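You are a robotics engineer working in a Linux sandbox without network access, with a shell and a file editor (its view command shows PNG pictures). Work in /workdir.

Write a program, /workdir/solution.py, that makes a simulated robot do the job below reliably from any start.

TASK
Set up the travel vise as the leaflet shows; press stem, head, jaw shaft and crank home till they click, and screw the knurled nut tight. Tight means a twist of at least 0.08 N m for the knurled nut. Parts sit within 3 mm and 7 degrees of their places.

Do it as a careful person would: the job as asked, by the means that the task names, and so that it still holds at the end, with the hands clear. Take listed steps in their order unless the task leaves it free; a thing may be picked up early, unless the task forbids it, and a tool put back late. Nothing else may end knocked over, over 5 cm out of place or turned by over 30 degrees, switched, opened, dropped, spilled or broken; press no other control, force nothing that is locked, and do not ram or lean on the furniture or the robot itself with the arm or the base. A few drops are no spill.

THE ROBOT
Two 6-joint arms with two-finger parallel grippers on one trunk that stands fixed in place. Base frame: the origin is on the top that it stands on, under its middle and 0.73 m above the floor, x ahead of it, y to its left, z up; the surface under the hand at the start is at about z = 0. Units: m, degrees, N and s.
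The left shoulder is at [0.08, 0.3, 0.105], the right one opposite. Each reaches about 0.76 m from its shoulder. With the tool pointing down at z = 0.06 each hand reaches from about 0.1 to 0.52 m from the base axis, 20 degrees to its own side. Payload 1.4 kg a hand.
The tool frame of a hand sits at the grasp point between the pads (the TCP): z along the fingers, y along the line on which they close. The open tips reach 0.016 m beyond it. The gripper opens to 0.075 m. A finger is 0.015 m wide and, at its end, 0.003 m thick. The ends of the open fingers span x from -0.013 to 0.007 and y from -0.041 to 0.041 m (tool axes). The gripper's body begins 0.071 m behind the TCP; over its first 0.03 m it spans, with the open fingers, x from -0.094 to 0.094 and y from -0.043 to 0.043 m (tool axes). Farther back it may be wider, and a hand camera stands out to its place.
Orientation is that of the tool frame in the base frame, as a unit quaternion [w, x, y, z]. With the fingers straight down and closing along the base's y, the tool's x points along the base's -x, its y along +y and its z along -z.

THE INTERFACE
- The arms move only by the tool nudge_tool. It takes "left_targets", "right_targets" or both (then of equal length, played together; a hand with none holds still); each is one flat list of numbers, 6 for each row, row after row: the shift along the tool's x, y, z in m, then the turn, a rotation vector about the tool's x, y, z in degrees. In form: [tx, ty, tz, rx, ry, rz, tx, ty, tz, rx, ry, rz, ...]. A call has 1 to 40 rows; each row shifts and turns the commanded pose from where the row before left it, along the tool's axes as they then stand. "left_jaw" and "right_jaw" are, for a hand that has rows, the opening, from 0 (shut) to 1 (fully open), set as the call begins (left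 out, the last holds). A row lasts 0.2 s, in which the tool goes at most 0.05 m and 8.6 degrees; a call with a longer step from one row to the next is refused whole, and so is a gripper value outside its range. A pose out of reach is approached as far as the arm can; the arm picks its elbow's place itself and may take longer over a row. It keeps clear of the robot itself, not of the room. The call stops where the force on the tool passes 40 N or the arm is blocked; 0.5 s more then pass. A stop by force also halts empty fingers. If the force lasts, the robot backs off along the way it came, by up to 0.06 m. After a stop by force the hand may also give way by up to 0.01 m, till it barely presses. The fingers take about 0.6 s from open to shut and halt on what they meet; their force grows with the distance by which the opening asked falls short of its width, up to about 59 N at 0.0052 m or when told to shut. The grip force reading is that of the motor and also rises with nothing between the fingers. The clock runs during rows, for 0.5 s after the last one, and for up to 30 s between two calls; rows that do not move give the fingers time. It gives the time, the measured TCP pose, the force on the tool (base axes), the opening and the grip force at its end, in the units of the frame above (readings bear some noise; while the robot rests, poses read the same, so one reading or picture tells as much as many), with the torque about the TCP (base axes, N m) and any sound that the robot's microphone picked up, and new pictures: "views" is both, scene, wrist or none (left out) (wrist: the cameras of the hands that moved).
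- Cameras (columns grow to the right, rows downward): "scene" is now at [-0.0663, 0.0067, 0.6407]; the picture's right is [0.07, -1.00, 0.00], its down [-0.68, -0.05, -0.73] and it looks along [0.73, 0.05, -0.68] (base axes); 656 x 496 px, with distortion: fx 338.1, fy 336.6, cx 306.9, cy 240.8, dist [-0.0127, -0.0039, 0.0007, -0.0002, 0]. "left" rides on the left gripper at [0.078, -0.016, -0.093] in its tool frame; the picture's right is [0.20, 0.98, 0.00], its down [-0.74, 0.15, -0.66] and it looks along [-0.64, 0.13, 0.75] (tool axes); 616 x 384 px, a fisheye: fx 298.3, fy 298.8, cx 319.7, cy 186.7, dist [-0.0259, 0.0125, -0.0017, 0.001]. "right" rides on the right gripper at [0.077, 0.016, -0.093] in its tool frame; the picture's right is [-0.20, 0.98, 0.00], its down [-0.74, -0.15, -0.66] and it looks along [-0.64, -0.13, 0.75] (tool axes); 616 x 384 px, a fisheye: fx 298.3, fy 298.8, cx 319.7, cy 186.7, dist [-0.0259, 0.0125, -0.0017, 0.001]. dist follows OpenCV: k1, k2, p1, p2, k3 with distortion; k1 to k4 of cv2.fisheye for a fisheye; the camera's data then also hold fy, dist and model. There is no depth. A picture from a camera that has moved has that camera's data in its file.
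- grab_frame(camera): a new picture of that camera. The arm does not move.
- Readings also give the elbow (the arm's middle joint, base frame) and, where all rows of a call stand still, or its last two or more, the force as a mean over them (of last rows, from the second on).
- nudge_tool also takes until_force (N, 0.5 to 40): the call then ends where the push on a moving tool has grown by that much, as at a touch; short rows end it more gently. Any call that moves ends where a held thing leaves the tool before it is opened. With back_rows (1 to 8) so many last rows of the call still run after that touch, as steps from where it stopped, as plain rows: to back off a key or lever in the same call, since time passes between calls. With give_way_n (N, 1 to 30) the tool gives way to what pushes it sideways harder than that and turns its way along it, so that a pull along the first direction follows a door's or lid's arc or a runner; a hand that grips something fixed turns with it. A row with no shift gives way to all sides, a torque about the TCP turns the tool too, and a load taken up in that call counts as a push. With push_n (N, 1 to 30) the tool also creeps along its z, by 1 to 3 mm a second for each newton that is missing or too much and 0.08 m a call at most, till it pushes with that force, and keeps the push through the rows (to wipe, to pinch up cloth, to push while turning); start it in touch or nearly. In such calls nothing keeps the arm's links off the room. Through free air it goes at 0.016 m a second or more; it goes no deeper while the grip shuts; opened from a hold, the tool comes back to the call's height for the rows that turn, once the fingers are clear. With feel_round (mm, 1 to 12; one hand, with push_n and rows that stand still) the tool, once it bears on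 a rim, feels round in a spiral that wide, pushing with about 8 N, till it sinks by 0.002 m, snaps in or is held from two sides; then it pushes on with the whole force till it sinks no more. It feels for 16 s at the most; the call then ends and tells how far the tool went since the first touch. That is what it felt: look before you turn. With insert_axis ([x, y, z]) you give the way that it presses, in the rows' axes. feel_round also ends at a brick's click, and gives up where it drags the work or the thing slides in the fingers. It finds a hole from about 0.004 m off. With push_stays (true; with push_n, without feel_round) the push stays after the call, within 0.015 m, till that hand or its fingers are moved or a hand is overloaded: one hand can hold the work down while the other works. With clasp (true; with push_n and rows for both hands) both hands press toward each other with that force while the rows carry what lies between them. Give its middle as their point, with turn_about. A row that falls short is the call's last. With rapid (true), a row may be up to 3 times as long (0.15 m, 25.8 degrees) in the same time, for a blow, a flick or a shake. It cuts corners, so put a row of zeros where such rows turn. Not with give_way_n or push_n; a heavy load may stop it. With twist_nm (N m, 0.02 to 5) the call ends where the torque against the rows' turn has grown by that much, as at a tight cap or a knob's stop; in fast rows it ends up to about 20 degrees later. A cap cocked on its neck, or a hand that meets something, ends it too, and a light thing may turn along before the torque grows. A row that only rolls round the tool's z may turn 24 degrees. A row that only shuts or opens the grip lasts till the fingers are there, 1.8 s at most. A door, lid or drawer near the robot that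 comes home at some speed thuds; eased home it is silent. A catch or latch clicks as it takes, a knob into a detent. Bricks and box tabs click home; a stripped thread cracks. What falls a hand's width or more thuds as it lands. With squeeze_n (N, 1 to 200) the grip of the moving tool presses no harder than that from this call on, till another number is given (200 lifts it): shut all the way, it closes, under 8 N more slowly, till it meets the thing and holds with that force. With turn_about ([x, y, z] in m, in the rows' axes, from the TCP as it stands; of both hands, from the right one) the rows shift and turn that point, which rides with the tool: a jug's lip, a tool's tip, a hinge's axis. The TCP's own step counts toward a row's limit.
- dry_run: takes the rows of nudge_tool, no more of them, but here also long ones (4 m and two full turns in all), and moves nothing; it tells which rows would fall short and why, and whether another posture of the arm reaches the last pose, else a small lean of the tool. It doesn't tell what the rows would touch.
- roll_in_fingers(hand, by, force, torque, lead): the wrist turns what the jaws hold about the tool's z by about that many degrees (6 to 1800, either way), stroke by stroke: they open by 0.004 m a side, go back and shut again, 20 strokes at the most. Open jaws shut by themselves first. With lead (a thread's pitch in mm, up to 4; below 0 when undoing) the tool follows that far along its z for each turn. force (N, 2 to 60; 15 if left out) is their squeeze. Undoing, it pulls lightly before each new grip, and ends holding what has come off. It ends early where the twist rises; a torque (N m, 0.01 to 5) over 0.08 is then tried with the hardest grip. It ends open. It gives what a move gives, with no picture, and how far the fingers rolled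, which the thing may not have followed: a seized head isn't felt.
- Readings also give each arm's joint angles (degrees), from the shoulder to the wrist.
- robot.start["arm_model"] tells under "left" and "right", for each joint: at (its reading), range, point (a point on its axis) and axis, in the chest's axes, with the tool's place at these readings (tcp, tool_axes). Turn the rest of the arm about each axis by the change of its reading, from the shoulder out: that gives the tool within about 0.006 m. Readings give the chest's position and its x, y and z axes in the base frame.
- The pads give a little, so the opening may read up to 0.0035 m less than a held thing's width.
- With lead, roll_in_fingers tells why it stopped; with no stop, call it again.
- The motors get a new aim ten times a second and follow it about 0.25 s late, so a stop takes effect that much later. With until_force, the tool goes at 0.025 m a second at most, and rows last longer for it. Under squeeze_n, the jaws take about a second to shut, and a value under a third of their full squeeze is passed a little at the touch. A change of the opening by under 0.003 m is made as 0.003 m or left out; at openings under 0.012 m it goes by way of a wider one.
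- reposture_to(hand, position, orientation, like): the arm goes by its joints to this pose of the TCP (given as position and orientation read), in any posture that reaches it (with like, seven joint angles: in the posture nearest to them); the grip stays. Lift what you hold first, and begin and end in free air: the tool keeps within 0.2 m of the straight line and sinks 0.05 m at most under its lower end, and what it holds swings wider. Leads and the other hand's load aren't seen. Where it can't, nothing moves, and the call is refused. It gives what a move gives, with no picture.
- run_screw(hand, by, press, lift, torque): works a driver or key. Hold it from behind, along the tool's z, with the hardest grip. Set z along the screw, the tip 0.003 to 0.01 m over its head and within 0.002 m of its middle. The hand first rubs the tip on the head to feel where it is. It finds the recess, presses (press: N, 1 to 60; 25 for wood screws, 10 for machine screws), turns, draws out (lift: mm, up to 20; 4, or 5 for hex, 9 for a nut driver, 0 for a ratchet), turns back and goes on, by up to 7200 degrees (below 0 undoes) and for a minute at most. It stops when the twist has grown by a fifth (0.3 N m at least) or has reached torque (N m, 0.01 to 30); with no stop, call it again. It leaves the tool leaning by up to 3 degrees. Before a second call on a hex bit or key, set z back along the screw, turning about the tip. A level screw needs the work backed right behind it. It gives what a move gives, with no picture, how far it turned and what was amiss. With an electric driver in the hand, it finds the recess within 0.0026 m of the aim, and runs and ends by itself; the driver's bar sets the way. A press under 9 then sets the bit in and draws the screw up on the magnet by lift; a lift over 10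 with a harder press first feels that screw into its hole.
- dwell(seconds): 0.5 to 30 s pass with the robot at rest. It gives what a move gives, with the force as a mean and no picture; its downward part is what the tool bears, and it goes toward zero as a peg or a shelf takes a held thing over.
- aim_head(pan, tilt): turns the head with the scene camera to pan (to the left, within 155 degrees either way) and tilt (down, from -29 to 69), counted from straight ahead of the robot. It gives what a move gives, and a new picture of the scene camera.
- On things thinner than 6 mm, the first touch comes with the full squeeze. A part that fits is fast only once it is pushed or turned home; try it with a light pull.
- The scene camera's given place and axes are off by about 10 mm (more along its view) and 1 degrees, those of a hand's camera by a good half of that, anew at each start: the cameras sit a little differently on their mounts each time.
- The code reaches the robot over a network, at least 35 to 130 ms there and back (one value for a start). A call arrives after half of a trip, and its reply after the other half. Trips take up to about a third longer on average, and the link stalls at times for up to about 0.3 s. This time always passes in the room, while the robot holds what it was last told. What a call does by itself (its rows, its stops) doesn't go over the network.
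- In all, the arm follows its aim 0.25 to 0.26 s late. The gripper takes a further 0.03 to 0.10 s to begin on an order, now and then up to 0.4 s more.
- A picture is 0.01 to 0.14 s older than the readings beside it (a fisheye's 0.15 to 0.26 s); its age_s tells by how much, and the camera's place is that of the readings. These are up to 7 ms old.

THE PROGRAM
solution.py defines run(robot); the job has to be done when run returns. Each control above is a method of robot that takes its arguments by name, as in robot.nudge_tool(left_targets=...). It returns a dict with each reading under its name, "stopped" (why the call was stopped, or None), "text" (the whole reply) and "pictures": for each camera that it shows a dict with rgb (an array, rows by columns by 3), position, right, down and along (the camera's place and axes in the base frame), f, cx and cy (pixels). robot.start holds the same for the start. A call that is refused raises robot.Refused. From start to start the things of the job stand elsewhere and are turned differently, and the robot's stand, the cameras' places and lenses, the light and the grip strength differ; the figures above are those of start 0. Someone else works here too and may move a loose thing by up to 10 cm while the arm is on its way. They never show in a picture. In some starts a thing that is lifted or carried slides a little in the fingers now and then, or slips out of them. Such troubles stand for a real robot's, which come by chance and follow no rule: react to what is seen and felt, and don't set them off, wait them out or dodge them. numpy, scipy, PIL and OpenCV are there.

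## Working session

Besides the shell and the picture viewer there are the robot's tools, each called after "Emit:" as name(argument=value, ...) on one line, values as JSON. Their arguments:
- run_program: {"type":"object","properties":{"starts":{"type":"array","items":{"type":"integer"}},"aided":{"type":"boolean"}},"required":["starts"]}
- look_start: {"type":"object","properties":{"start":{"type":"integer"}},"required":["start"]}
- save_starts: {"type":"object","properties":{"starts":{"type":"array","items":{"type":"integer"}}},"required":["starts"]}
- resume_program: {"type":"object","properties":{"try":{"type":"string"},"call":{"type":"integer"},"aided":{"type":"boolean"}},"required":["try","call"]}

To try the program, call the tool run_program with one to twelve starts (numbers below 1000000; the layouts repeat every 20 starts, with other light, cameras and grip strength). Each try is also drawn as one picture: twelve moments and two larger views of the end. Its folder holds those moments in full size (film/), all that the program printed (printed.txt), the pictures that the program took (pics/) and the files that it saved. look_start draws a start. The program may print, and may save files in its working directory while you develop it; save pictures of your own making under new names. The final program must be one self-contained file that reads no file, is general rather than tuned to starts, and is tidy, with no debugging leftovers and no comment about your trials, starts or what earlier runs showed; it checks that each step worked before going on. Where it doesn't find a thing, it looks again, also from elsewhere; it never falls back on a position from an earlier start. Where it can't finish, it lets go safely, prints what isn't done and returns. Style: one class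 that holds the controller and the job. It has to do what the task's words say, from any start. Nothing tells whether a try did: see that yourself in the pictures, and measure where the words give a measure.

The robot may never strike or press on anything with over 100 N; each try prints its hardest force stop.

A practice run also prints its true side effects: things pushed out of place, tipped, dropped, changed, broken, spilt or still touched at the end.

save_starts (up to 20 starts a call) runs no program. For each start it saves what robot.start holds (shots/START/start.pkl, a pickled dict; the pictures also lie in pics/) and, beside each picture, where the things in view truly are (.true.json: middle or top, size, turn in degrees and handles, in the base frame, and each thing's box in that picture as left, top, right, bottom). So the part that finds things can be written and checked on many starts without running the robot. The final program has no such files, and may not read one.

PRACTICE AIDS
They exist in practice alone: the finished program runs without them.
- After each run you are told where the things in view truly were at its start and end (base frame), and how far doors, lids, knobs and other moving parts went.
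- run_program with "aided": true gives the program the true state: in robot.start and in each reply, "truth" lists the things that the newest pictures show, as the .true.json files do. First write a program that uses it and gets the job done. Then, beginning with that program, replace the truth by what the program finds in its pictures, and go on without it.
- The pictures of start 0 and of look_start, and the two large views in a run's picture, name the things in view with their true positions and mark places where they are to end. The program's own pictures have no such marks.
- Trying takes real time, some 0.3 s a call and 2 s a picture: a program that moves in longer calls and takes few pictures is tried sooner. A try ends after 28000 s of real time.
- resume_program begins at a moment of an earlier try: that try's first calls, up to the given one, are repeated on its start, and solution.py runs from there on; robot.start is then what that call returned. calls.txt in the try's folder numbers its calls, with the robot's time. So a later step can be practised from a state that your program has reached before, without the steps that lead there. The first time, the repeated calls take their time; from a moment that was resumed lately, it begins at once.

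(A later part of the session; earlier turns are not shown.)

```bash
cd /workdir; cat src/d_arm.py src/e_find.py src/f_grips.py
```

```text
# ---------------------------------------------------------------- arms

HANDS = ('left', 'right')
JOINTS = [0, 1, 3, 4, 5, 6]
SHOULDER, UPPER_ARM, FOREARM, WRIST = np.array([(20, 0, 105.1), (0, 0, 264), (-60, 0, 245), (0, 0, 73.9)]) * MM
TIP = np.array([44.1, 0, 166.4]) * MM
STIFFNESS = np.array([80, 80, 80, 10, 10, 10.0])


def rotations(axis, angles):
    k = skew(axis)
    angles = np.asarray(angles)[..., None, None]
    return np.eye(3) + np.sin(angles) * k + (1 - np.cos(angles)) * (k @ k)


def chain(base, q):
    """The frames of the six joints and of the tool. The angles may be stacked."""
    frames = np.zeros(q.shape[:-1] + (7, 4, 4))
    rotation, position = np.eye(3), base
    links = zip((0 * X, SHOULDER, UPPER_ARM, FOREARM, WRIST, 0 * X), (Z, Y, Y, Y, X, Z))
    for i, (link, axis) in enumerate(links):
        position = position + rotation @ link
        rotation = rotation @ rotations(axis, q[..., i] - (i == 4) * np.pi / 2)
        frames[..., i, :3, :3], frames[..., i, :3, 3] = rotation, position
    frames[..., 6, :3, :3], frames[..., 6, :3, 3] = rotation, position + rotation @ TIP
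    frames[..., 3, 3] = 1
    return frames


def tool_at(base, q):
    return chain(base, q)[..., 6, :, :]


def angles_for(base, tool):
    """The joint angles that bring the tool to a pose; the elbow is straight where that is too far away."""
    wrist = tool[..., :3, 3] - tool[..., :3, :3] @ TIP - base
    swing = np.arctan2(wrist[..., 1], wrist[..., 0])
    r = rotations(Z, -swing) @ tool[..., :3, :3]
    pitch = np.arctan2(r[..., 0, 2], r[..., 2, 2]) % (2 * np.pi)
    out = np.hypot(wrist[..., 0], wrist[..., 1]) - SHOULDER[0] - WRIST[2] * np.sin(pitch)
    up = wrist[..., 2] - SHOULDER[2] - WRIST[2] * np.cos(pitch)
    a, b = UPPER_ARM[2], np.linalg.norm(FOREARM)
    bend = np.arccos(np.clip((out ** 2 + up ** 2 - a * a - b * b) / (2 * a * b), -1, 1))
    shoulder = np.arctan2(out, up) - np.arctan2(b * np.sin(bend), a + b * np.cos(bend))
    elbow = bend - np.arctan2(FOREARM[0], FOREARM[2])
    return np.stack([swing, shoulder, elbow, pitch - shoulder - elbow, np.arccos(np.clip(r[..., 1, 2], -1, 1)),
                     np.arctan2(r[..., 1, 0], r[..., 1, 1])], -1)


def jacobian(base, q):
    """The twist of the tool in the base frame for each joint."""
    frames = chain(base, q)[:6]
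    axes = np.array([frame[:3, :3] @ axis for frame, axis in zip(frames, (Z, Y, Y, Y, X, Z))])
    return np.c_[axes, np.cross(frames[:, :3, 3], axes)].T


def other_hand(hand):
    return HANDS[hand == 'left']


# ---------------------------------------------------------------- finding things

REGION = np.array([[0.07, -0.62], [0.68, 0.52]])


def resting(name, up):
    """A thing's model, and its pose when it rests on the table with this direction up."""
    rotation = Rotation.align_vectors([Z], [unit(np.array(up, float))])[0].as_matrix()
    return Record(shape=MODELS[name], pose=pose(rotation, -Z * (MODELS[name].corners @ rotation[2]).min()), stand=None)


def standing(name, stand):
    """The same for a thing in its stand."""
    return Record(shape=model(MODELS[name].solids + MODELS[stand].solids), pose=resting(stand, Z).pose, stand=stand)


def looks(colour, anchor, area, period, stances, knocked=()):
    """How a thing shows: a colour, a point (mm) that has it, the least area (mm2) of it there, the turn after which
    it looks the same, the ways in which it is laid out, and the ways in which it may lie after a fall."""
    return Record(colour=colour, anchor=np.array(anchor) * MM, area=area, period=period, stances=stances,
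                  knocked=list(knocked))


LOOKS = {
    'pedestal': looks(DARK, (35, 0, 8), 900, 360, [resting('pedestal', Z)]),
    'screen': looks(BLUE, (0, 0, 9), 100, 360, [resting('screen', Z)],
                    [resting('screen', up) for up in ((0.45, -0.89, 0), (-0.45, 0.89, 0), (0, 0.69, -0.73), -Y)]),
    'rest': looks(RED, (0, 0, 9), 100, 360, [resting('rest', Z)],
                  [resting('rest', up) for up in ((-0.05, 0.98, 0.19), (-0.05, -0.98, 0.19), (0.21, 0, -0.98))]),
    'shaft': looks(BRASS, (35, 0, 0), 40, 360, [standing('shaft', 'cradle')], [resting('shaft', Z)]),
    'stem': looks(RED, (0, 0, 90), 10, 360, [standing('stem', 'holder')], [resting('stem', X)]),
    'head': looks(DARK, (0, 0, -5), 200, 360, [resting('head', up) for up in (Y, -Y, Z)],
                  [resting('head', up) for up in (X, -X, (-0.85, 0, 0.52), (0.91, 0, 0.42))]),
    'crank': looks(BRASS, (-7, 0, 0), 50, 360, [resting('crank', up) for up in ((0, 1, 0.125), (0, -1, 0.125), -X)],
                   [resting('crank', (0.96, 0, -0.27))]),
    'sleeve': looks(BRASS, (0, 0, 18), 100, 90, [resting('sleeve', Z)], [resting('sleeve', X)]),
    'nut': looks(BRASS, (0, 0, 7), 40, 1, [resting('nut', Z)], [resting('nut', X), resting('nut', -Z)]),
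}


def table_spread(world, anchor, degrees, millimetres, lean):
    """The covariance of a thing that may turn about a point and slide on the table."""
    to_own = adjoint(shift(anchor) @ pose(world[:3, :3].T))
    return to_own @ spread([lean, lean, degrees], [millimetres, millimetres, lean]) @ to_own.T


def detect(view, camera, look, stances, others, wanted, tries, lean):
    """Looks for a thing wherever its colour shows, at the places on the table that are wanted. Gives the fits,
    best first; their worth is raised where holes show, and lowered where the colour reaches beyond the thing."""
    mask = maps_of(view, 0)[ORIENTATIONS + look.colour] > 0.3
    every = mask.sum() // 15000 + 1
    patches = cv2.connectedComponents(mask.astype(np.uint8))[1][mask][::every]
    rays = rays_of(view, np.argwhere(mask)[::every, ::-1].astype(float))
    keep = np.nonzero(in_picture(view, rays) & (rays @ camera[2, :3] < -0.2))[0]
    height = max(carry(stance.pose, look.anchor)[2] for stance in stances)
    keep = keep[~hidden(rays[keep] * ((height - camera[2, 3]) / (rays[keep] @ camera[2, :3]))[:, None], others)]
    rays, patches = rays[keep], patches[keep]
    back, guesses = inverse(camera), []
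    for stance in stances:
        anchor = carry(stance.pose, look.anchor)
        points = carry(camera, rays * ((anchor[2] - camera[2, 3]) / (rays @ camera[2, :3]))[:, None])
        points = points[wanted(points[:, :2])]
        cells, member = np.unique(np.floor(points[:, :2] / max(0.04, 0.12 * camera[2, 3])), axis=0, return_inverse=True)
        period = look.period if abs(stance.pose[2, 2]) > 0.9 else 360
        for cell in range(len(cells)):
            spots = points[member.ravel() == cell]
            middle = spots.mean(0)
            distance = np.linalg.norm(middle - camera[:3, 3])
            if len(spots) * every * (distance / view.focal[0]) ** 2 < look.area * MM ** 2:
                continue
            moves = np.array([np.r_[0, 0, k * DEG, spot - middle] for k in (-5, 0, 5)
                              for spot in spots[::len(spots) // 80 + 1]])
            for yaw in range(0, period, 15):
                world = shift(middle) @ turn(Z, yaw) @ shift(-anchor) @ stance.pose
                seen = outline(view, stance.shape, back @ world)
                if seen.share > 0.5 and seen.lengths.sum() > 15:
                    twists = moves @ adjoint(inverse(world) @ shift(middle)).T
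                    value = scores(view, 1 if distance > 0.3 else 2, probes(view, seen, back @ world, 50), twists)
                    guesses.append((value.max(), stance, world @ from_twist(twists[value.argmax()])))
    fits, taken = [], []
    for _, stance, world in sorted(guesses, key=lambda guess: -guess[0]):
        near = [other for other in taken if gap(other @ shift(look.anchor), world @ shift(look.anchor))[0] < 0.02]
        if len(near) > tries / 2 or any(gap(other, world)[1] < 20 for other in near):
            continue
        taken.append(world)
        covariance = table_spread(world, look.anchor, 7, 4, lean)
        twist, _ = search(view, stance.shape, back @ world, covariance, others, particles=400)
        fit = refine(view, stance.shape, back @ world, covariance, twist, others)
        if fit is not None and fit.seen.share > 0.5:
            inside = hidden(2 * rays, [screen_of(stance.shape.solids, fit.place, 1.5 * fit.place[2, 3] / view.focal[0])])
            touched = np.isin(patches, patches[inside])
            fit.stance = stance
            shadowy = view.fisheye and look.colour == DARK
            beyond = 1 - inside.sum() / max(touched.sum(), 1)
            fit.worth = quality(fit) + 0.25 * fit.holes - (0.1 if shadowy else 0.3) * beyond
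            fits.append(fit)
        if len(taken) == tries:
            break
    return sorted(fits, key=lambda fit: -fit.worth)


def in_region(points):
    return ((points > REGION[0]) & (points < REGION[1])).all(-1)


def find_leaflets(view, camera, others):
    """The poses of the boards that stand behind the parts."""
    back, shape, fits = inverse(camera), MODELS['leaflet'], []
    for x, y in itertools.product((0.47, 0.55, 0.63), np.arange(-0.4, 0.7, 0.07)):
        covariance = spread([0.7, 0.7, 2], [30, 25, 4])
        twist, value = search(view, shape, back @ shift([x, y, 0]), covariance, others, particles=300)
        if value > 0.5:
            fit = refine(view, shape, back @ shift([x, y, 0]), covariance, twist, others)
            if quality(fit) > 0.6 and fit.seen.share > 0.4:
                fits.append(fit)
    found = []
    for fit in sorted(fits, key=lambda fit: -quality(fit)):
        if all(gap(fit.place, other.place)[0] > 0.42 for other in found):
            found.append(fit)
    return found


def find_clutter(view, camera, others):
    """Obstacles for whatever else stands out from the table: a prism over each patch, as high as it can be."""
    step = 2.5 * MM
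    grid = np.stack(np.meshgrid(*(np.arange(a, b, step) for a, b in REGION.T), [0], indexing='ij'), -1)[:, :, 0]
    points = carry(inverse(camera), grid)
    top = sample(cv2.GaussianBlur(view.rgb, (0, 0), 0.8), project(view, points))
    covered = hidden(points.reshape(-1, 3), others).reshape(top.shape[:2]) | ~in_picture(view, points)
    bare = cv2.dilate(covered.astype(np.uint8), np.ones((5, 5), np.uint8)) == 0
    usual = cv2.medianBlur(top.astype(np.uint8), 41)[::12, ::12][bare[::12, ::12]]
    tones, surfaces = (np.log(colours + 15.0) @ (np.eye(3) - 0.2) for colours in (top, usual))
    odd = bare & (KDTree(surfaces).query(tones)[0] > 0.17)
    count, patches = cv2.connectedComponents(cv2.morphologyEx(odd.astype(np.uint8), cv2.MORPH_OPEN, np.ones((3, 3))))
    found = []
    for patch in (grid[patches == k] for k in range(1, count)):
        away = np.linalg.norm(patch[:, :2] - camera[:2, 3], axis=1)
        height = min(np.ptp(away) * camera[2, 3] / away.max(), 0.045)
        if 12 < len(patch) < 3000:
            found.append(([solid(np.vstack([patch, patch + height * Z]) / MM, DARK)], np.eye(4), 2 * MM))
    return found


# ---------------------------------------------------------------- grips and fits

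PAD = np.array([0, 0, 9]) * MM
WIDEST = 0.075
LEANS = {'crank': 40, 'nut': 30, 'rest': 20, 'screen': 20, 'sleeve': 20, 'head': 10}
STEEPEST = {'stem': 35, 'sleeve': 48, 'nut': 23}
HANDLES = {'pedestal': [(0, 0, 20)], 'rest': [(0, 0, 7), (45, 0, 2), (100, 0, 2)],
           'screen': [(0, 0, 7), (45, 22, 2), (92, 46, 50)], 'shaft': [(17, 0, 0), (-25, 0, 0), (48, 0, 0)],
           'stem': [(0, 0, 56), (0, 0, 20), (0, 0, 92)]}
WEIGHTS = {'pedestal': 7.5, 'stem': 0.8, 'sleeve': 0.8, 'shaft': 0.8}


def balls(solids, slacks):
    """Balls (centre, radius) that cover the solids and stand out from each by its slack (mm) at most."""
    found = []
    for s, slack in zip(solids, np.broadcast_to(slacks, len(solids)) * MM):
        low, high = s.corners.min(0), s.corners.max(0)
        step = max(slack, (np.prod(high - low) / 2500) ** (1 / 3))
        grid = np.array(list(itertools.product(*(np.linspace(a, b, int((b - a) / step) + 3) for a, b in zip(low, high)))))
        points = np.vstack([grid[depth_in([s], grid) > -1e-6], s.corners])
        radii = depth_in([s], points) + slack
        covers = cdist(points, points) <= radii[:, None]
        bare = np.ones(len(points), bool)
        while bare.any():
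            best = np.argmax(covers[:, bare].sum(1))
            found.append(np.r_[points[best], radii[best]])
            bare &= ~covers[best]
    return np.array(found)


FINGER_BALLS = balls(FINGERS[1], [2, 5, 8])
LINK_BALLS = {hand: {k: balls(solids, 9 if k == 6 else 16) for k, solids in LINKS[hand].items()} for hand in LINKS}
HULLS = {name: MODELS[name].corners[ConvexHull(MODELS[name].corners).vertices] for name in LOOKS}
LOAD_BALLS = {name: balls(MODELS[name].solids, 7 if name == 'pedestal' else 3) for name in LOOKS}


def hand_balls(hand, opening):
    finger_balls = FINGER_BALLS + [0, opening / 2, 0, 0]
    return np.vstack([LINK_BALLS[hand][6], finger_balls, finger_balls * [1, -1, 1, 1]])


def distance_to(solids, place, spheres, reach=0.06):
    """The least distance between solids and each of a stack of sets of balls, up to a reach."""
    centres, radii = carry(inverse(place), spheres[..., :3]), spheres[..., 3]
    least = np.full(radii.shape, reach)
    for s in solids:
        outside = np.maximum(s.corners.min(0) - centres, centres - s.corners.max(0))
        near = outside.max(-1) < radii + reach
        apart = np.maximum(np.linalg.norm(np.maximum(outside[near], 0), axis=1) - 1e-9, -depth_in([s], centres[near]))
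        least[near] = np.minimum(least[near], apart - radii[near])
    return least.min(-1)


def grips(name, *pinches):
    """The tool's poses in a part's frame for pinches: a point, the directions across, the width, a cost, and how far
    the pads stay short of the point (all in mm)."""
    found = []
    face = np.array([(x, 0, z) for z in np.arange(-10, 16.5, 2) for x in np.linspace(7, max(0.88 * z - 18.4, -28), 9)])
    face[:, 0] = np.minimum(face[:, 0], 7) * MM
    face[:, 2] *= MM
    for point, directions, width, cost, shallow in pinches:
        for across, sign, angle in itertools.product(directions, (1, -1), range(0, 360, 10)):
            start = Rotation.align_vectors([sign * across, Z if abs(across[2]) < 0.9 else X], [Y, Z], [1e3, 1])[0]
            tool = pose(start.as_matrix(), np.array(point) * MM) @ turn(Y, angle) @ shift(-PAD - shallow * MM * Z)
            pads = carry(tool, np.vstack([face + k * Y * width * MM / 2 for k in (1, -1)]))
            found.append((tool, width * MM, cost, depth_in(MODELS[name].solids, pads).max() < 0.6 * MM))
    poses, widths, costs, fitting = map(np.array, zip(*found))
    return Record(poses=poses[fitting], widths=widths[fitting], costs=costs[fitting])


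def loose_grips(name, world):
    """Pinches from all sides on a part as it lies. They need not fit its faces, and one finger may come to it first."""
    shape, found = MODELS[name], []
    handles = np.array(HANDLES.get(name, [shape.middle / MM])) * MM
    for k, yaw, lean, tilt in itertools.product(range(len(handles)), range(0, 360, 15), range(110, 251, 10), (0, -12, 12)):
        point = carry(world, handles[k])
        tool = shift(point) @ turn(Z, yaw + heading(world)) @ turn(Y, lean) @ turn(X, tilt) @ shift(-PAD)
        points = carry(inverse(tool) @ world, shape.points)
        across = points[(np.abs(points[:, 0] + 0.01) < 0.022) & (points[:, 2] < 0.02), 1]
        for aside in (0, -0.01, 0.01) if len(across) else ():
            width, grip = np.ptp(across) + 2 * abs(aside), tool @ shift(((across.min() + across.max()) / 2 + aside) * Y)
            tips = np.array(list(itertools.product((-0.004, 0.007), (-width / 2 - 0.008, width / 2 + 0.008), [0.016])))
            grip[2, 3] += max(min(3 * MM, 0.6 * point[2]) - carry(grip, tips)[:, 2].min(), 0)
            if width < WIDEST - 0.012 and carry(grip, tips)[:, 2].reshape(2, 2).min(0).max() < 1.6 * point[2]:
                found.append((inverse(world) @ grip, width, abs(tilt) / 8 + width / 0.02 + (k > 0), handles[k]))
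    poses, widths, costs, handles = map(np.array, zip(*found or [(np.eye(4), 0, np.inf, 0 * X)]))
    return Record(poses=poses, widths=widths, costs=costs, handles=handles)


def overturned(name, ups):
    """By how many degrees a part with these of its directions up is turned from the ways in which it is laid out."""
    usual = np.array([stance.pose[2, :3] for stance in LOOKS[name].stances])
    return np.arccos(np.clip(ups @ usual.T, -1, 1)).min(-1) / DEG


def steep(name, poses):
    """Whether grips come from above enough to press a part home or to turn it."""
    return poses[..., 2, 2] < -np.cos(STEEPEST[name] * DEG)


def around(axis, first, angles):
    return [turn(axis, angle)[:3, :3] @ first for angle in angles]


LEVEL = around(Z, X, range(0, 180, 15))
GRIPS = {
    'pedestal': grips('pedestal', ((0, 0, 19), (X,), 30, 0, 0), ((0, 0, 19), around(Z, X, (-10, 10)), 30, 0.5, 0)),
    'stem': grips('stem', ((0, 0, 68), (X, Y), 10, 0, 0), ((0, 0, 98), (X, Y), 10, 0.5, 0),
                  *(((k, 0, z), (Y,), 10, 1.5, 0) for k in (5, 6.5) for z in (68, 98))),
    'sleeve': grips('sleeve', ((0, 0, 22), LEVEL, 22, 0, 0), ((2, 0, 22), (Y,), 22, 1, 0)),
    'rest': grips('rest', ((0, 0, 10.5), (Y,), 22, 0, 0), ((0, 0, 14), (X,), 22, 2, 0)),
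    'screen': grips('screen', ((0, 0, 10.5), (Y,), 22, 0, 0), ((0, 0, 14), (X,), 22, 2, 0),
                    ((85, 46.3, 52), (Y,), 3.6, 2, 0)),
    'head': grips('head', ((0, 0, -1), (Y,), 22, 0, 1.5), ((1.5, 0, 0), (X,), 41, 0.5, 1.5)),
    'shaft': grips('shaft', *(((17, 0, 0) + 3.5 * up, (np.cross(up, X),), 14, 0, 0)
                              for up in around(X, Z, range(-30, 31, 15))), ((34.6, 0, 0), (Y,), 18, 0.5, 0)),
    'crank': grips('crank', ((-8, 0, 0), (Y,), 20, 0, 2.5), ((-6.9, 0, 0), (X,), 13.8, 1, 2.5),
                   *(((-6.5, 1.3 * k, -13.9), (unit(Z - 0.125 * k * Y),), 47.8, 1, 2.5) for k in (1, -1))),
    'nut': grips('nut', ((0, 0, 11), LEVEL, 18, 0, 0), ((3, 0, 7), (Y,), 18, 2, 0), ((0, 0, 1.5), (Y,), 18, 2, 0),
                 ((0, 0, 12.5), (Y,), 18, 2, 0)),
}


def fit_on(parent, seat, way, travel, mouth, clicks=False, turns=1):
    """Where (mm) a part sits on another, the way and the travel by which it gets there, the point of it that meets
    the other first, whether it clicks, and in how many turns about its way it may sit."""
    return Record(parent=parent, seats=[shift(np.array(seat) * MM) @ turn(way, k * 360 / turns) for k in range(turns)],
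                  way=way, travel=travel * MM, mouth=np.array(mouth) * MM, clicks=clicks)


FITS = {
    'stem': fit_on('pedestal', (0, 0, 10), -Z, 22, (0, 0, 0), True, 4),
    'sleeve': fit_on('pedestal', (0, 0, 32), -Z, 90, (0, 0, 0), False, 4),
    'rest': fit_on('pedestal', (0, 0, 68.5), -Z, 53.5, (0, 0, 0)),
    'screen': fit_on('pedestal', (0, 0, 82), -Z, 40, (0, 0, 0)),
    'head': fit_on('pedestal', (0, 0, 134), -Z, 15.8, (0, 0, -27.8), True),
    'shaft': fit_on('head', (22, 0, 0), -X, 51.3, (-51.3, 0, 0), True, 24),
    'crank': fit_on('head', (-21, 0, 0), X, 8.3, (0, 0, 0), True),
    'nut': fit_on('head', (0, 0, 10.3), -Z, 7.9, (0, 0, 0), False, 12),
}
BRACING = {'shaft': Record(hand='left', part='head', width=22, lean=15),
           'crank': Record(hand='right', part='shaft', width=18, lean=55)}
STROKE, TIGHT = 140, 0.08
```

```bash
cd /workdir; sed -n 1,300p src/g_class.py
```

```text
# ---------------------------------------------------------------- the robot and the job

EYES = {'left': 'left eye', 'right': 'right eye', 'scene': 'scene eye'}
PLAY = np.radians([0.06, 0.1, 0.1, 0.15, 0.15, 0.15])
PARKED = {'left': np.radians([25, -25, 95, 75, 90, 0]), 'right': np.radians([-25, -25, 95, 75, 90, 0])}
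SITE = shift([0.185, -0.06, 0]) @ turn(Z, -76)
WORK_ROOM = [box((-135, 190), (-60, 60), (0, 100), DARK)]
HOVER, LIFT, HOME, PLATE, ALOOF, REGRIP = 0.04, 0.03, 0.005, 0.0085, 0.02, 3.0
STANDS = ('holder', 'cradle')
FLEX, STRONGEST, SURE, DOUBTFUL = 0.25 * MM, 32, 0.56, 0.47


class ViseBuilder:
    """Keeps a filtered picture of the arms and the parts, plans and drives the arms, and does the job.
    A step that fails raises RuntimeError."""

    def __init__(self, robot):
        self.robot, self.now = robot, robot.start
        self.things, self.arms, self.slots = {}, {}, {}
        self.covariance = np.zeros((0, 0))
        self.random = np.random.default_rng(0)
        self.clutter, self.misleading, self.done, self.fumbled = [], [], [], set()
        self.site, self.helper, self.steady_aim, self.move, self.clicked = SITE, None, None, None, set()
        self.staged = {name: [] for name in LOOKS}
        self.penalties = {name: np.zeros((len(HANDS), len(grips.poses))) for name, grips in GRIPS.items()}
        for hand in HANDS:
            data = robot.start['arm_model'][hand]
            base = (np.array(robot.start['chest position']) + data['point'][0]) * [1, 1, 0]
            q = angles_for(base, self.tool_reading(hand))
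            lens = view_of(robot.start['pictures'][hand])
            self.arms[hand] = Record(base=base, limits=np.radians(data['range'])[JOINTS].T, q=q, aim=q, trim=np.zeros(6),
                                     offset=np.zeros(6), play=np.zeros(6), opening=WIDEST, burden=0, lens=lens,
                                     trail=[])
            self.reset((hand, 'offset'), np.diag(np.radians([0.5, 0.6, 0.7, 2.2, 2.2, 2.2]) ** 2))
            self.reset((hand, 'play'), np.diag(PLAY ** 2))
            mount = inverse(self.tool_reading(hand)) @ lens.read
            self.attach(EYES[hand], hand, mount, spread(0.35, [3.5, 3.5, 7]))

    # ------------------------------------------------------------ what is known

    def tool_reading(self, hand):
        rotation = Rotation.from_quat(np.roll(self.now[hand + '_orientation'], -1)).as_matrix()
        return pose(rotation, self.now[hand + '_position'])

    def reset(self, key, covariance):
        """Gives six states of the filter a new covariance, tied to no others."""
        if key not in self.slots:
            self.slots[key] = slice(len(self.covariance), len(self.covariance) + 6)
            self.covariance = np.pad(self.covariance, (0, 6))
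        slot = self.slots[key]
        self.covariance[slot], self.covariance[:, slot] = 0, 0
        self.covariance[slot, slot] = covariance

    def attach(self, name, parent, local, covariance):
        self.things[name] = Record(parent=parent, local=local, rough=False)
        self.reset(name, covariance)

    def angles(self, hand):
        arm = self.arms[hand]
        return arm.q + arm.offset + arm.play

    def world(self, name):
        if name is None:
            return np.eye(4)
        if name in HANDS:
            return tool_at(self.arms[name].base, self.angles(name))
        return self.world(self.things[name].parent) @ self.things[name].local

    def sensitivity(self, name):
        """How the filter's states move a thing, as a twist in the base frame."""
        if name in self.things:
            rows = self.sensitivity(self.things[name].parent)
            rows[:, self.slots[name]] = adjoint(self.world(name))
            return rows
        rows = np.zeros((6, len(self.covariance)))
        if name in HANDS:
            for kind in ('offset', 'play'):
                rows[:, self.slots[name, kind]] = jacobian(self.arms[name].base, self.angles(name))
        return rows

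    def relative(self, name, frame):
        """How the filter's states move a thing against a frame, as a twist in its own."""
        return adjoint(inverse(self.world(name))) @ (self.sensitivity(name) - self.sensitivity(frame))

    def doubt(self, name, frame):
        rows = self.relative(name, frame)
        return rows @ self.covariance @ rows.T

    def update(self, rows, information, pull):
        """The filter's step for a measurement in information form."""
        cross = self.covariance @ rows.T
        gain = cross @ np.linalg.inv(np.eye(6) + information @ rows @ cross)
        change = gain @ pull
        self.covariance -= gain @ information @ cross.T
        self.covariance = (self.covariance + self.covariance.T) / 2
        for key, thing in self.things.items():
            thing.local = thing.local @ from_twist(change[self.slots[key]])
        for hand, arm in self.arms.items():
            arm.offset = arm.offset + change[self.slots[hand, 'offset']]
            arm.play = arm.play + change[self.slots[hand, 'play']]

    def absorb(self, name, eye, fit):
        """Takes a fit into the filter, trusting it no further than the models are exact."""
        twist = to_twist(inverse(self.world(name)) @ self.world(eye) @ fit.place)
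        middle = np.average(fit.seen.points, axis=0, weights=fit.seen.weights)
        toward = inverse(fit.place)[:3, 3] - middle
        distance, size = np.linalg.norm(toward), np.linalg.norm(fit.seen.points - middle, axis=1).mean()
        floor = spread(0.1 + 0.4 * MM * distance / size / DEG / 0.1, 0.8 * distance)
        floor[3:, 3:] += np.outer(toward, toward) * (0.002 + 0.15 * MM / size) ** 2
        floor = adjoint(shift(middle)) @ floor @ adjoint(shift(middle)).T
        soften = np.linalg.inv(np.eye(6) + fit.information @ floor)
        self.update(self.relative(name, eye), soften @ fit.information, soften @ (fit.information @ twist + fit.pull))

    def lay(self, name, world, degrees, millimetres):
        """Notes that a part rests on the table, in the stance that is nearest to a pose."""
        look = LOOKS[name]
        stance = max(look.stances + look.knocked, key=lambda stance: stance.pose[2, :3] @ world[2, :3])
        level = turn(Z, heading(world @ inverse(stance.pose))) @ stance.pose
        level[:2, 3] += (carry(world, look.anchor) - carry(level, look.anchor))[:2]
        level[2, 3] += self.ground(carry(level, MODELS[name].middle)[None, :2])[0] if name in self.fumbled else 0
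        lean = 0.2 if abs(stance.pose[2, 2]) > 0.99 or name == 'head' else 1.5
        covariance = table_spread(level, look.anchor, degrees, millimetres, max(lean, self.askew(name)))
        if stance.stand and stance.stand not in self.things:
            self.attach(stance.stand, None, level, covariance)
            self.attach(name, stance.stand, np.eye(4), spread(0.4, 0.5))
        else:
            self.attach(name, None, level, covariance)

    def askew(self, name):
        """By how many degrees and mm a part may be off its stance; one that has fallen may lean on something."""
        return np.clip(60 * MODELS[name].radius, 1, 4) if name in self.fumbled else 0.1

    def ground(self, points):
        """The height on which a fallen part rests at each of these places: the table's, or the pedestal's."""
        if 'pedestal' not in self.done or 'pedestal' not in self.things:
            return np.zeros(len(points))
        own = carry(inverse(self.world('pedestal')), np.c_[points, np.full(len(points), PLATE / 2)])
        return PLATE * (depth_in(MODELS['pedestal'].solids, own) > 0)

    def forget(self, name):
        """Drops what is known of a part, and of the stand that it is in."""
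        parent = self.things.pop(name).parent
        if parent in STANDS:
            del self.things[parent]

    def loosen(self, name, covariance):
        self.covariance[self.slots[name], self.slots[name]] += covariance

    def held(self, hand):
        return next((name for name in LOOKS if name in self.things and self.things[name].parent == hand), None)

    def rough(self, name):
        """Whether a thing, or what stands in it, has been seen only from afar."""
        return any(thing.rough for key, thing in self.things.items() if name in (key, thing.parent))

    def bodies(self):
        return [name for name in self.things if name not in EYES.values() and self.located(name)]

    def located(self, name):
        return name in (None, *HANDS) or name in self.things and self.located(self.things[name].parent)

    def shape(self, name):
        return MODELS[name.split()[0]]

    def arm_solids(self, hand, parked=False):
        frames = chain(self.arms[hand].base, PARKED[hand] if parked else self.angles(hand))
        return [(solids, frames[k]) for k, solids in LINKS[hand].items()] + [
            (FINGERS[side], frames[6] @ shift(side * Y * self.arms[hand].opening / 2)) for side in (1, -1)]

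    # ------------------------------------------------------------ seeing

    def picture(self, camera):
        return view_of(self.robot.grab_frame(camera=camera)['pictures'][camera])

    def screens(self, camera, target=None, eye=None):
        """All that may hide a thing from a camera."""
        back = inverse(self.world(EYES[camera]) if eye is None else eye)
        found = [screen_of(MAST, back, 5 * MM)] if camera == 'scene' else []
        for hand in HANDS:
            solids = self.arm_solids(hand)
            if hand == camera:
                own = inverse(self.things[EYES[hand]].local) @ inverse(self.world(hand))
                found += [screen_of(s[:1] if s is LINKS[hand][6] else s, own @ at, 0.7 * MM) for s, at in solids[-3:]]
            else:
                found += [screen_of(s, back @ at, (6 if camera == 'scene' else 2) * MM) for s, at in solids]
        return found + [screen_of(self.shape(name).solids, back @ self.world(name),
                                  3 * MM if camera == 'scene' and target not in self.things else -0.3 * MM)
                        for name in self.bodies() if name != target
                        and not (name in STANDS and target in self.things and self.things[target].rough)]

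    def track(self, view, camera, name):
        """Fits a known thing. True if it is there, False if it should show and doesn't, None if it is out of sight."""
        eye, shape, others = EYES[camera], self.shape(name), self.screens(camera, name)
        prior = inverse(self.world(eye)) @ self.world(name)
        seen = outline(view, shape, prior, others)
        if seen.weights.sum() < 50 or seen.share < 0.2:
            return None
        parent, extra = self.things[name].parent, np.zeros((6, 6))
        covariance = self.doubt(name, eye) + spread(0.3, 0.4)
        fit = match(view, shape, prior, covariance, others)
        if quality(fit) < 0.78 and name in LOOKS and parent in (None, *HANDS):
            pads = adjoint(inverse(self.things[name].local) @ shift(PAD))
            loose = (pads @ spread([6, 8, 4], [4, 1, 4]) @ pads.T if parent else
                     table_spread(self.world(name), LOOKS[name].anchor, 8, 6, self.askew(name)))
            moved = match(view, shape, prior, covariance + loose, others)
            if quality(moved) > max(quality(fit) + 0.06, SURE + 0.04):
                fit, extra = moved, loose
        if quality(fit) < DOUBTFUL:
            return False if seen.share > 0.5 else None
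        if quality(fit) < SURE and np.greater(gap(prior, fit.place), (2.5 * MM, 3)).any():
            return None
        self.loosen(name, extra)
        self.absorb(name, eye, fit)
        return True

    def look(self, camera, *first, view=None):
        """Takes a picture and fits all that is known and near. Gives the picture, with what was seen in it."""
        view = view or self.picture(camera)
        eye = self.world(EYES[camera])[:3, 3]
        near = [name for name in self.bodies() if name in LOOKS and not self.rough(name)
                and (camera == 'scene' or np.linalg.norm(self.world(name)[:3, 3] - eye) < 0.3)]
        near.sort(key=lambda name: -self.shape(name).radius)
        view.seen = {name: self.track(view, camera, name) for name in dict.fromkeys([*first, *near])}
        return view

    def calibrate(self, hand):
        """Finds how the hand's camera sits from how it sees the open fingers."""
        view, eye = self.arms[hand].lens, EYES[hand]
        shape, prior = open_fingers(self.now[hand + '_gripper_width']), inverse(self.things[eye].local)
        fit = match(view, shape, prior, self.doubt(hand, eye), particles=2500)
        if quality(fit) > SURE:
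            self.absorb(hand, eye, fit)

    def spot(self, view, camera, name, around=None, reach=1.0, knocked=False):
        """Looks for a part all over a picture, or around a place, and notes where it is."""
        def wanted(points):
            chosen = in_region(points) if around is None else np.linalg.norm(points - around[:2], axis=1) < reach
            chosen &= (self.ground(points) == height) | (not knocked)
            for place in [place for wrong, place in self.misleading if wrong == name and camera == 'scene']:
                chosen &= np.linalg.norm(points - place[:2], axis=1) > 0.025
            return chosen
        look, eye, known = LOOKS[name], EYES[camera], self.things.get(name)
        stances = [stance for stance in look.stances if stance.stand not in self.things or known and known.parent]
        fits, knocked = [], knocked or not stances
        for height in (0, PLATE)[:1 + knocked]:
            fits += detect(view, shift(-height * Z) @ self.world(eye), look, stances + knocked * look.knocked,
                           self.screens(camera, name), wanted, 14 if knocked else 8, max(self.askew(name), 1.5))
        fit = max(fits, key=lambda fit: fit.worth, default=None)
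        if not fit or fit.worth < (0.5 if camera == 'scene' else SURE):
            return False
        fit.world = self.world(eye) @ fit.place
        if not known or np.greater(gap(self.world(name), fit.world), (0.03, 12)).any():
            if known:
                self.forget(name)
            self.lay(name, fit.world, 20, 30)
            spots = carry(fit.world, fit.stance.shape.spots) * [1, 1, 0] + 2 * MM * Z
            self.clutter = [item for item in self.clutter if (depth_in(item[0], spots) > 0).mean() < 0.15]
        self.absorb(name, eye, fit)
        self.things[name].rough = np.linalg.norm(fit.place[:3, 3]) > 0.27
        if self.things[name].rough:
            self.loosen(self.things[name].parent or name, table_spread(fit.world, look.anchor, 3, 2, self.askew(name)))
        return True

    def overview(self):
        """Parks the arms and finds the leaflets and the parts from above."""
        for hand in HANDS:
            self.calibrate(hand)
        rise = {hand: [arm.q, arm.q + np.radians([0, -15, 0, 0, 0, 0]), PARKED[hand]] for hand, arm in self.arms.items()}
        self.drive({hand: self.rows_along(hand, path) for hand, path in rise.items()})
        view = view_of(self.robot.aim_head(pan=0, tilt=52)['pictures']['scene'])
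        self.attach(EYES['scene'], None, view.read, spread(0.5, [5, 5, 10]))
        for k, fit in enumerate(find_leaflets(view, view.read, self.screens('scene'))):
            world = view.read @ fit.place
            level = shift(world[:3, 3] * [1, 1, 0]) @ turn(Z, heading(world))
            self.attach(f'leaflet {k}', None, level, spread([0.2, 0.5, 3], [30, 30, 1]))
            self.absorb(f'leaflet {k}', EYES['scene'], fit)
        for name in LOOKS:
            self.spot(view, 'scene', name)
        self.clutter = find_clutter(view, self.world(EYES['scene']), self.screens('scene'))

    # ------------------------------------------------------------ driving

    def drive(self, paths, **options):
        """Sends the arms through commanded joint angles, one row for each, or more where a step is too long."""
        paths = {hand: self.spaced(hand, path) for hand, path in paths.items()}
        count = max(map(len, paths.values()))
        for first in range(0, count, 40):
            rows, parts = {}, {}
            for hand, path in paths.items():
                arm = self.arms[hand]
                parts[hand] = [arm.aim] + [path[min(k, len(path) - 1)] for k in range(first, min(first + 40, count))]
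                tools = tool_at(arm.base, np.array(parts[hand]))
                twists = np.array([to_twist(inverse(a) @ b) for a, b in zip(tools, tools[1:])])
                rows[hand + '_targets'] = np.c_[twists[:, 3:], twists[:, :3] / DEG].ravel().tolist()
            self.note(self.robot.nudge_tool(**rows, **options))
            for hand, part in parts.items():
                self.arms[hand].aim = part[-1]
            if self.now['stopped'] or 'out of reach' in self.now['text']:
                for hand in paths:
                    self.arms[hand].aim, self.arms[hand].trim = self.arms[hand].q, np.zeros(6)
```

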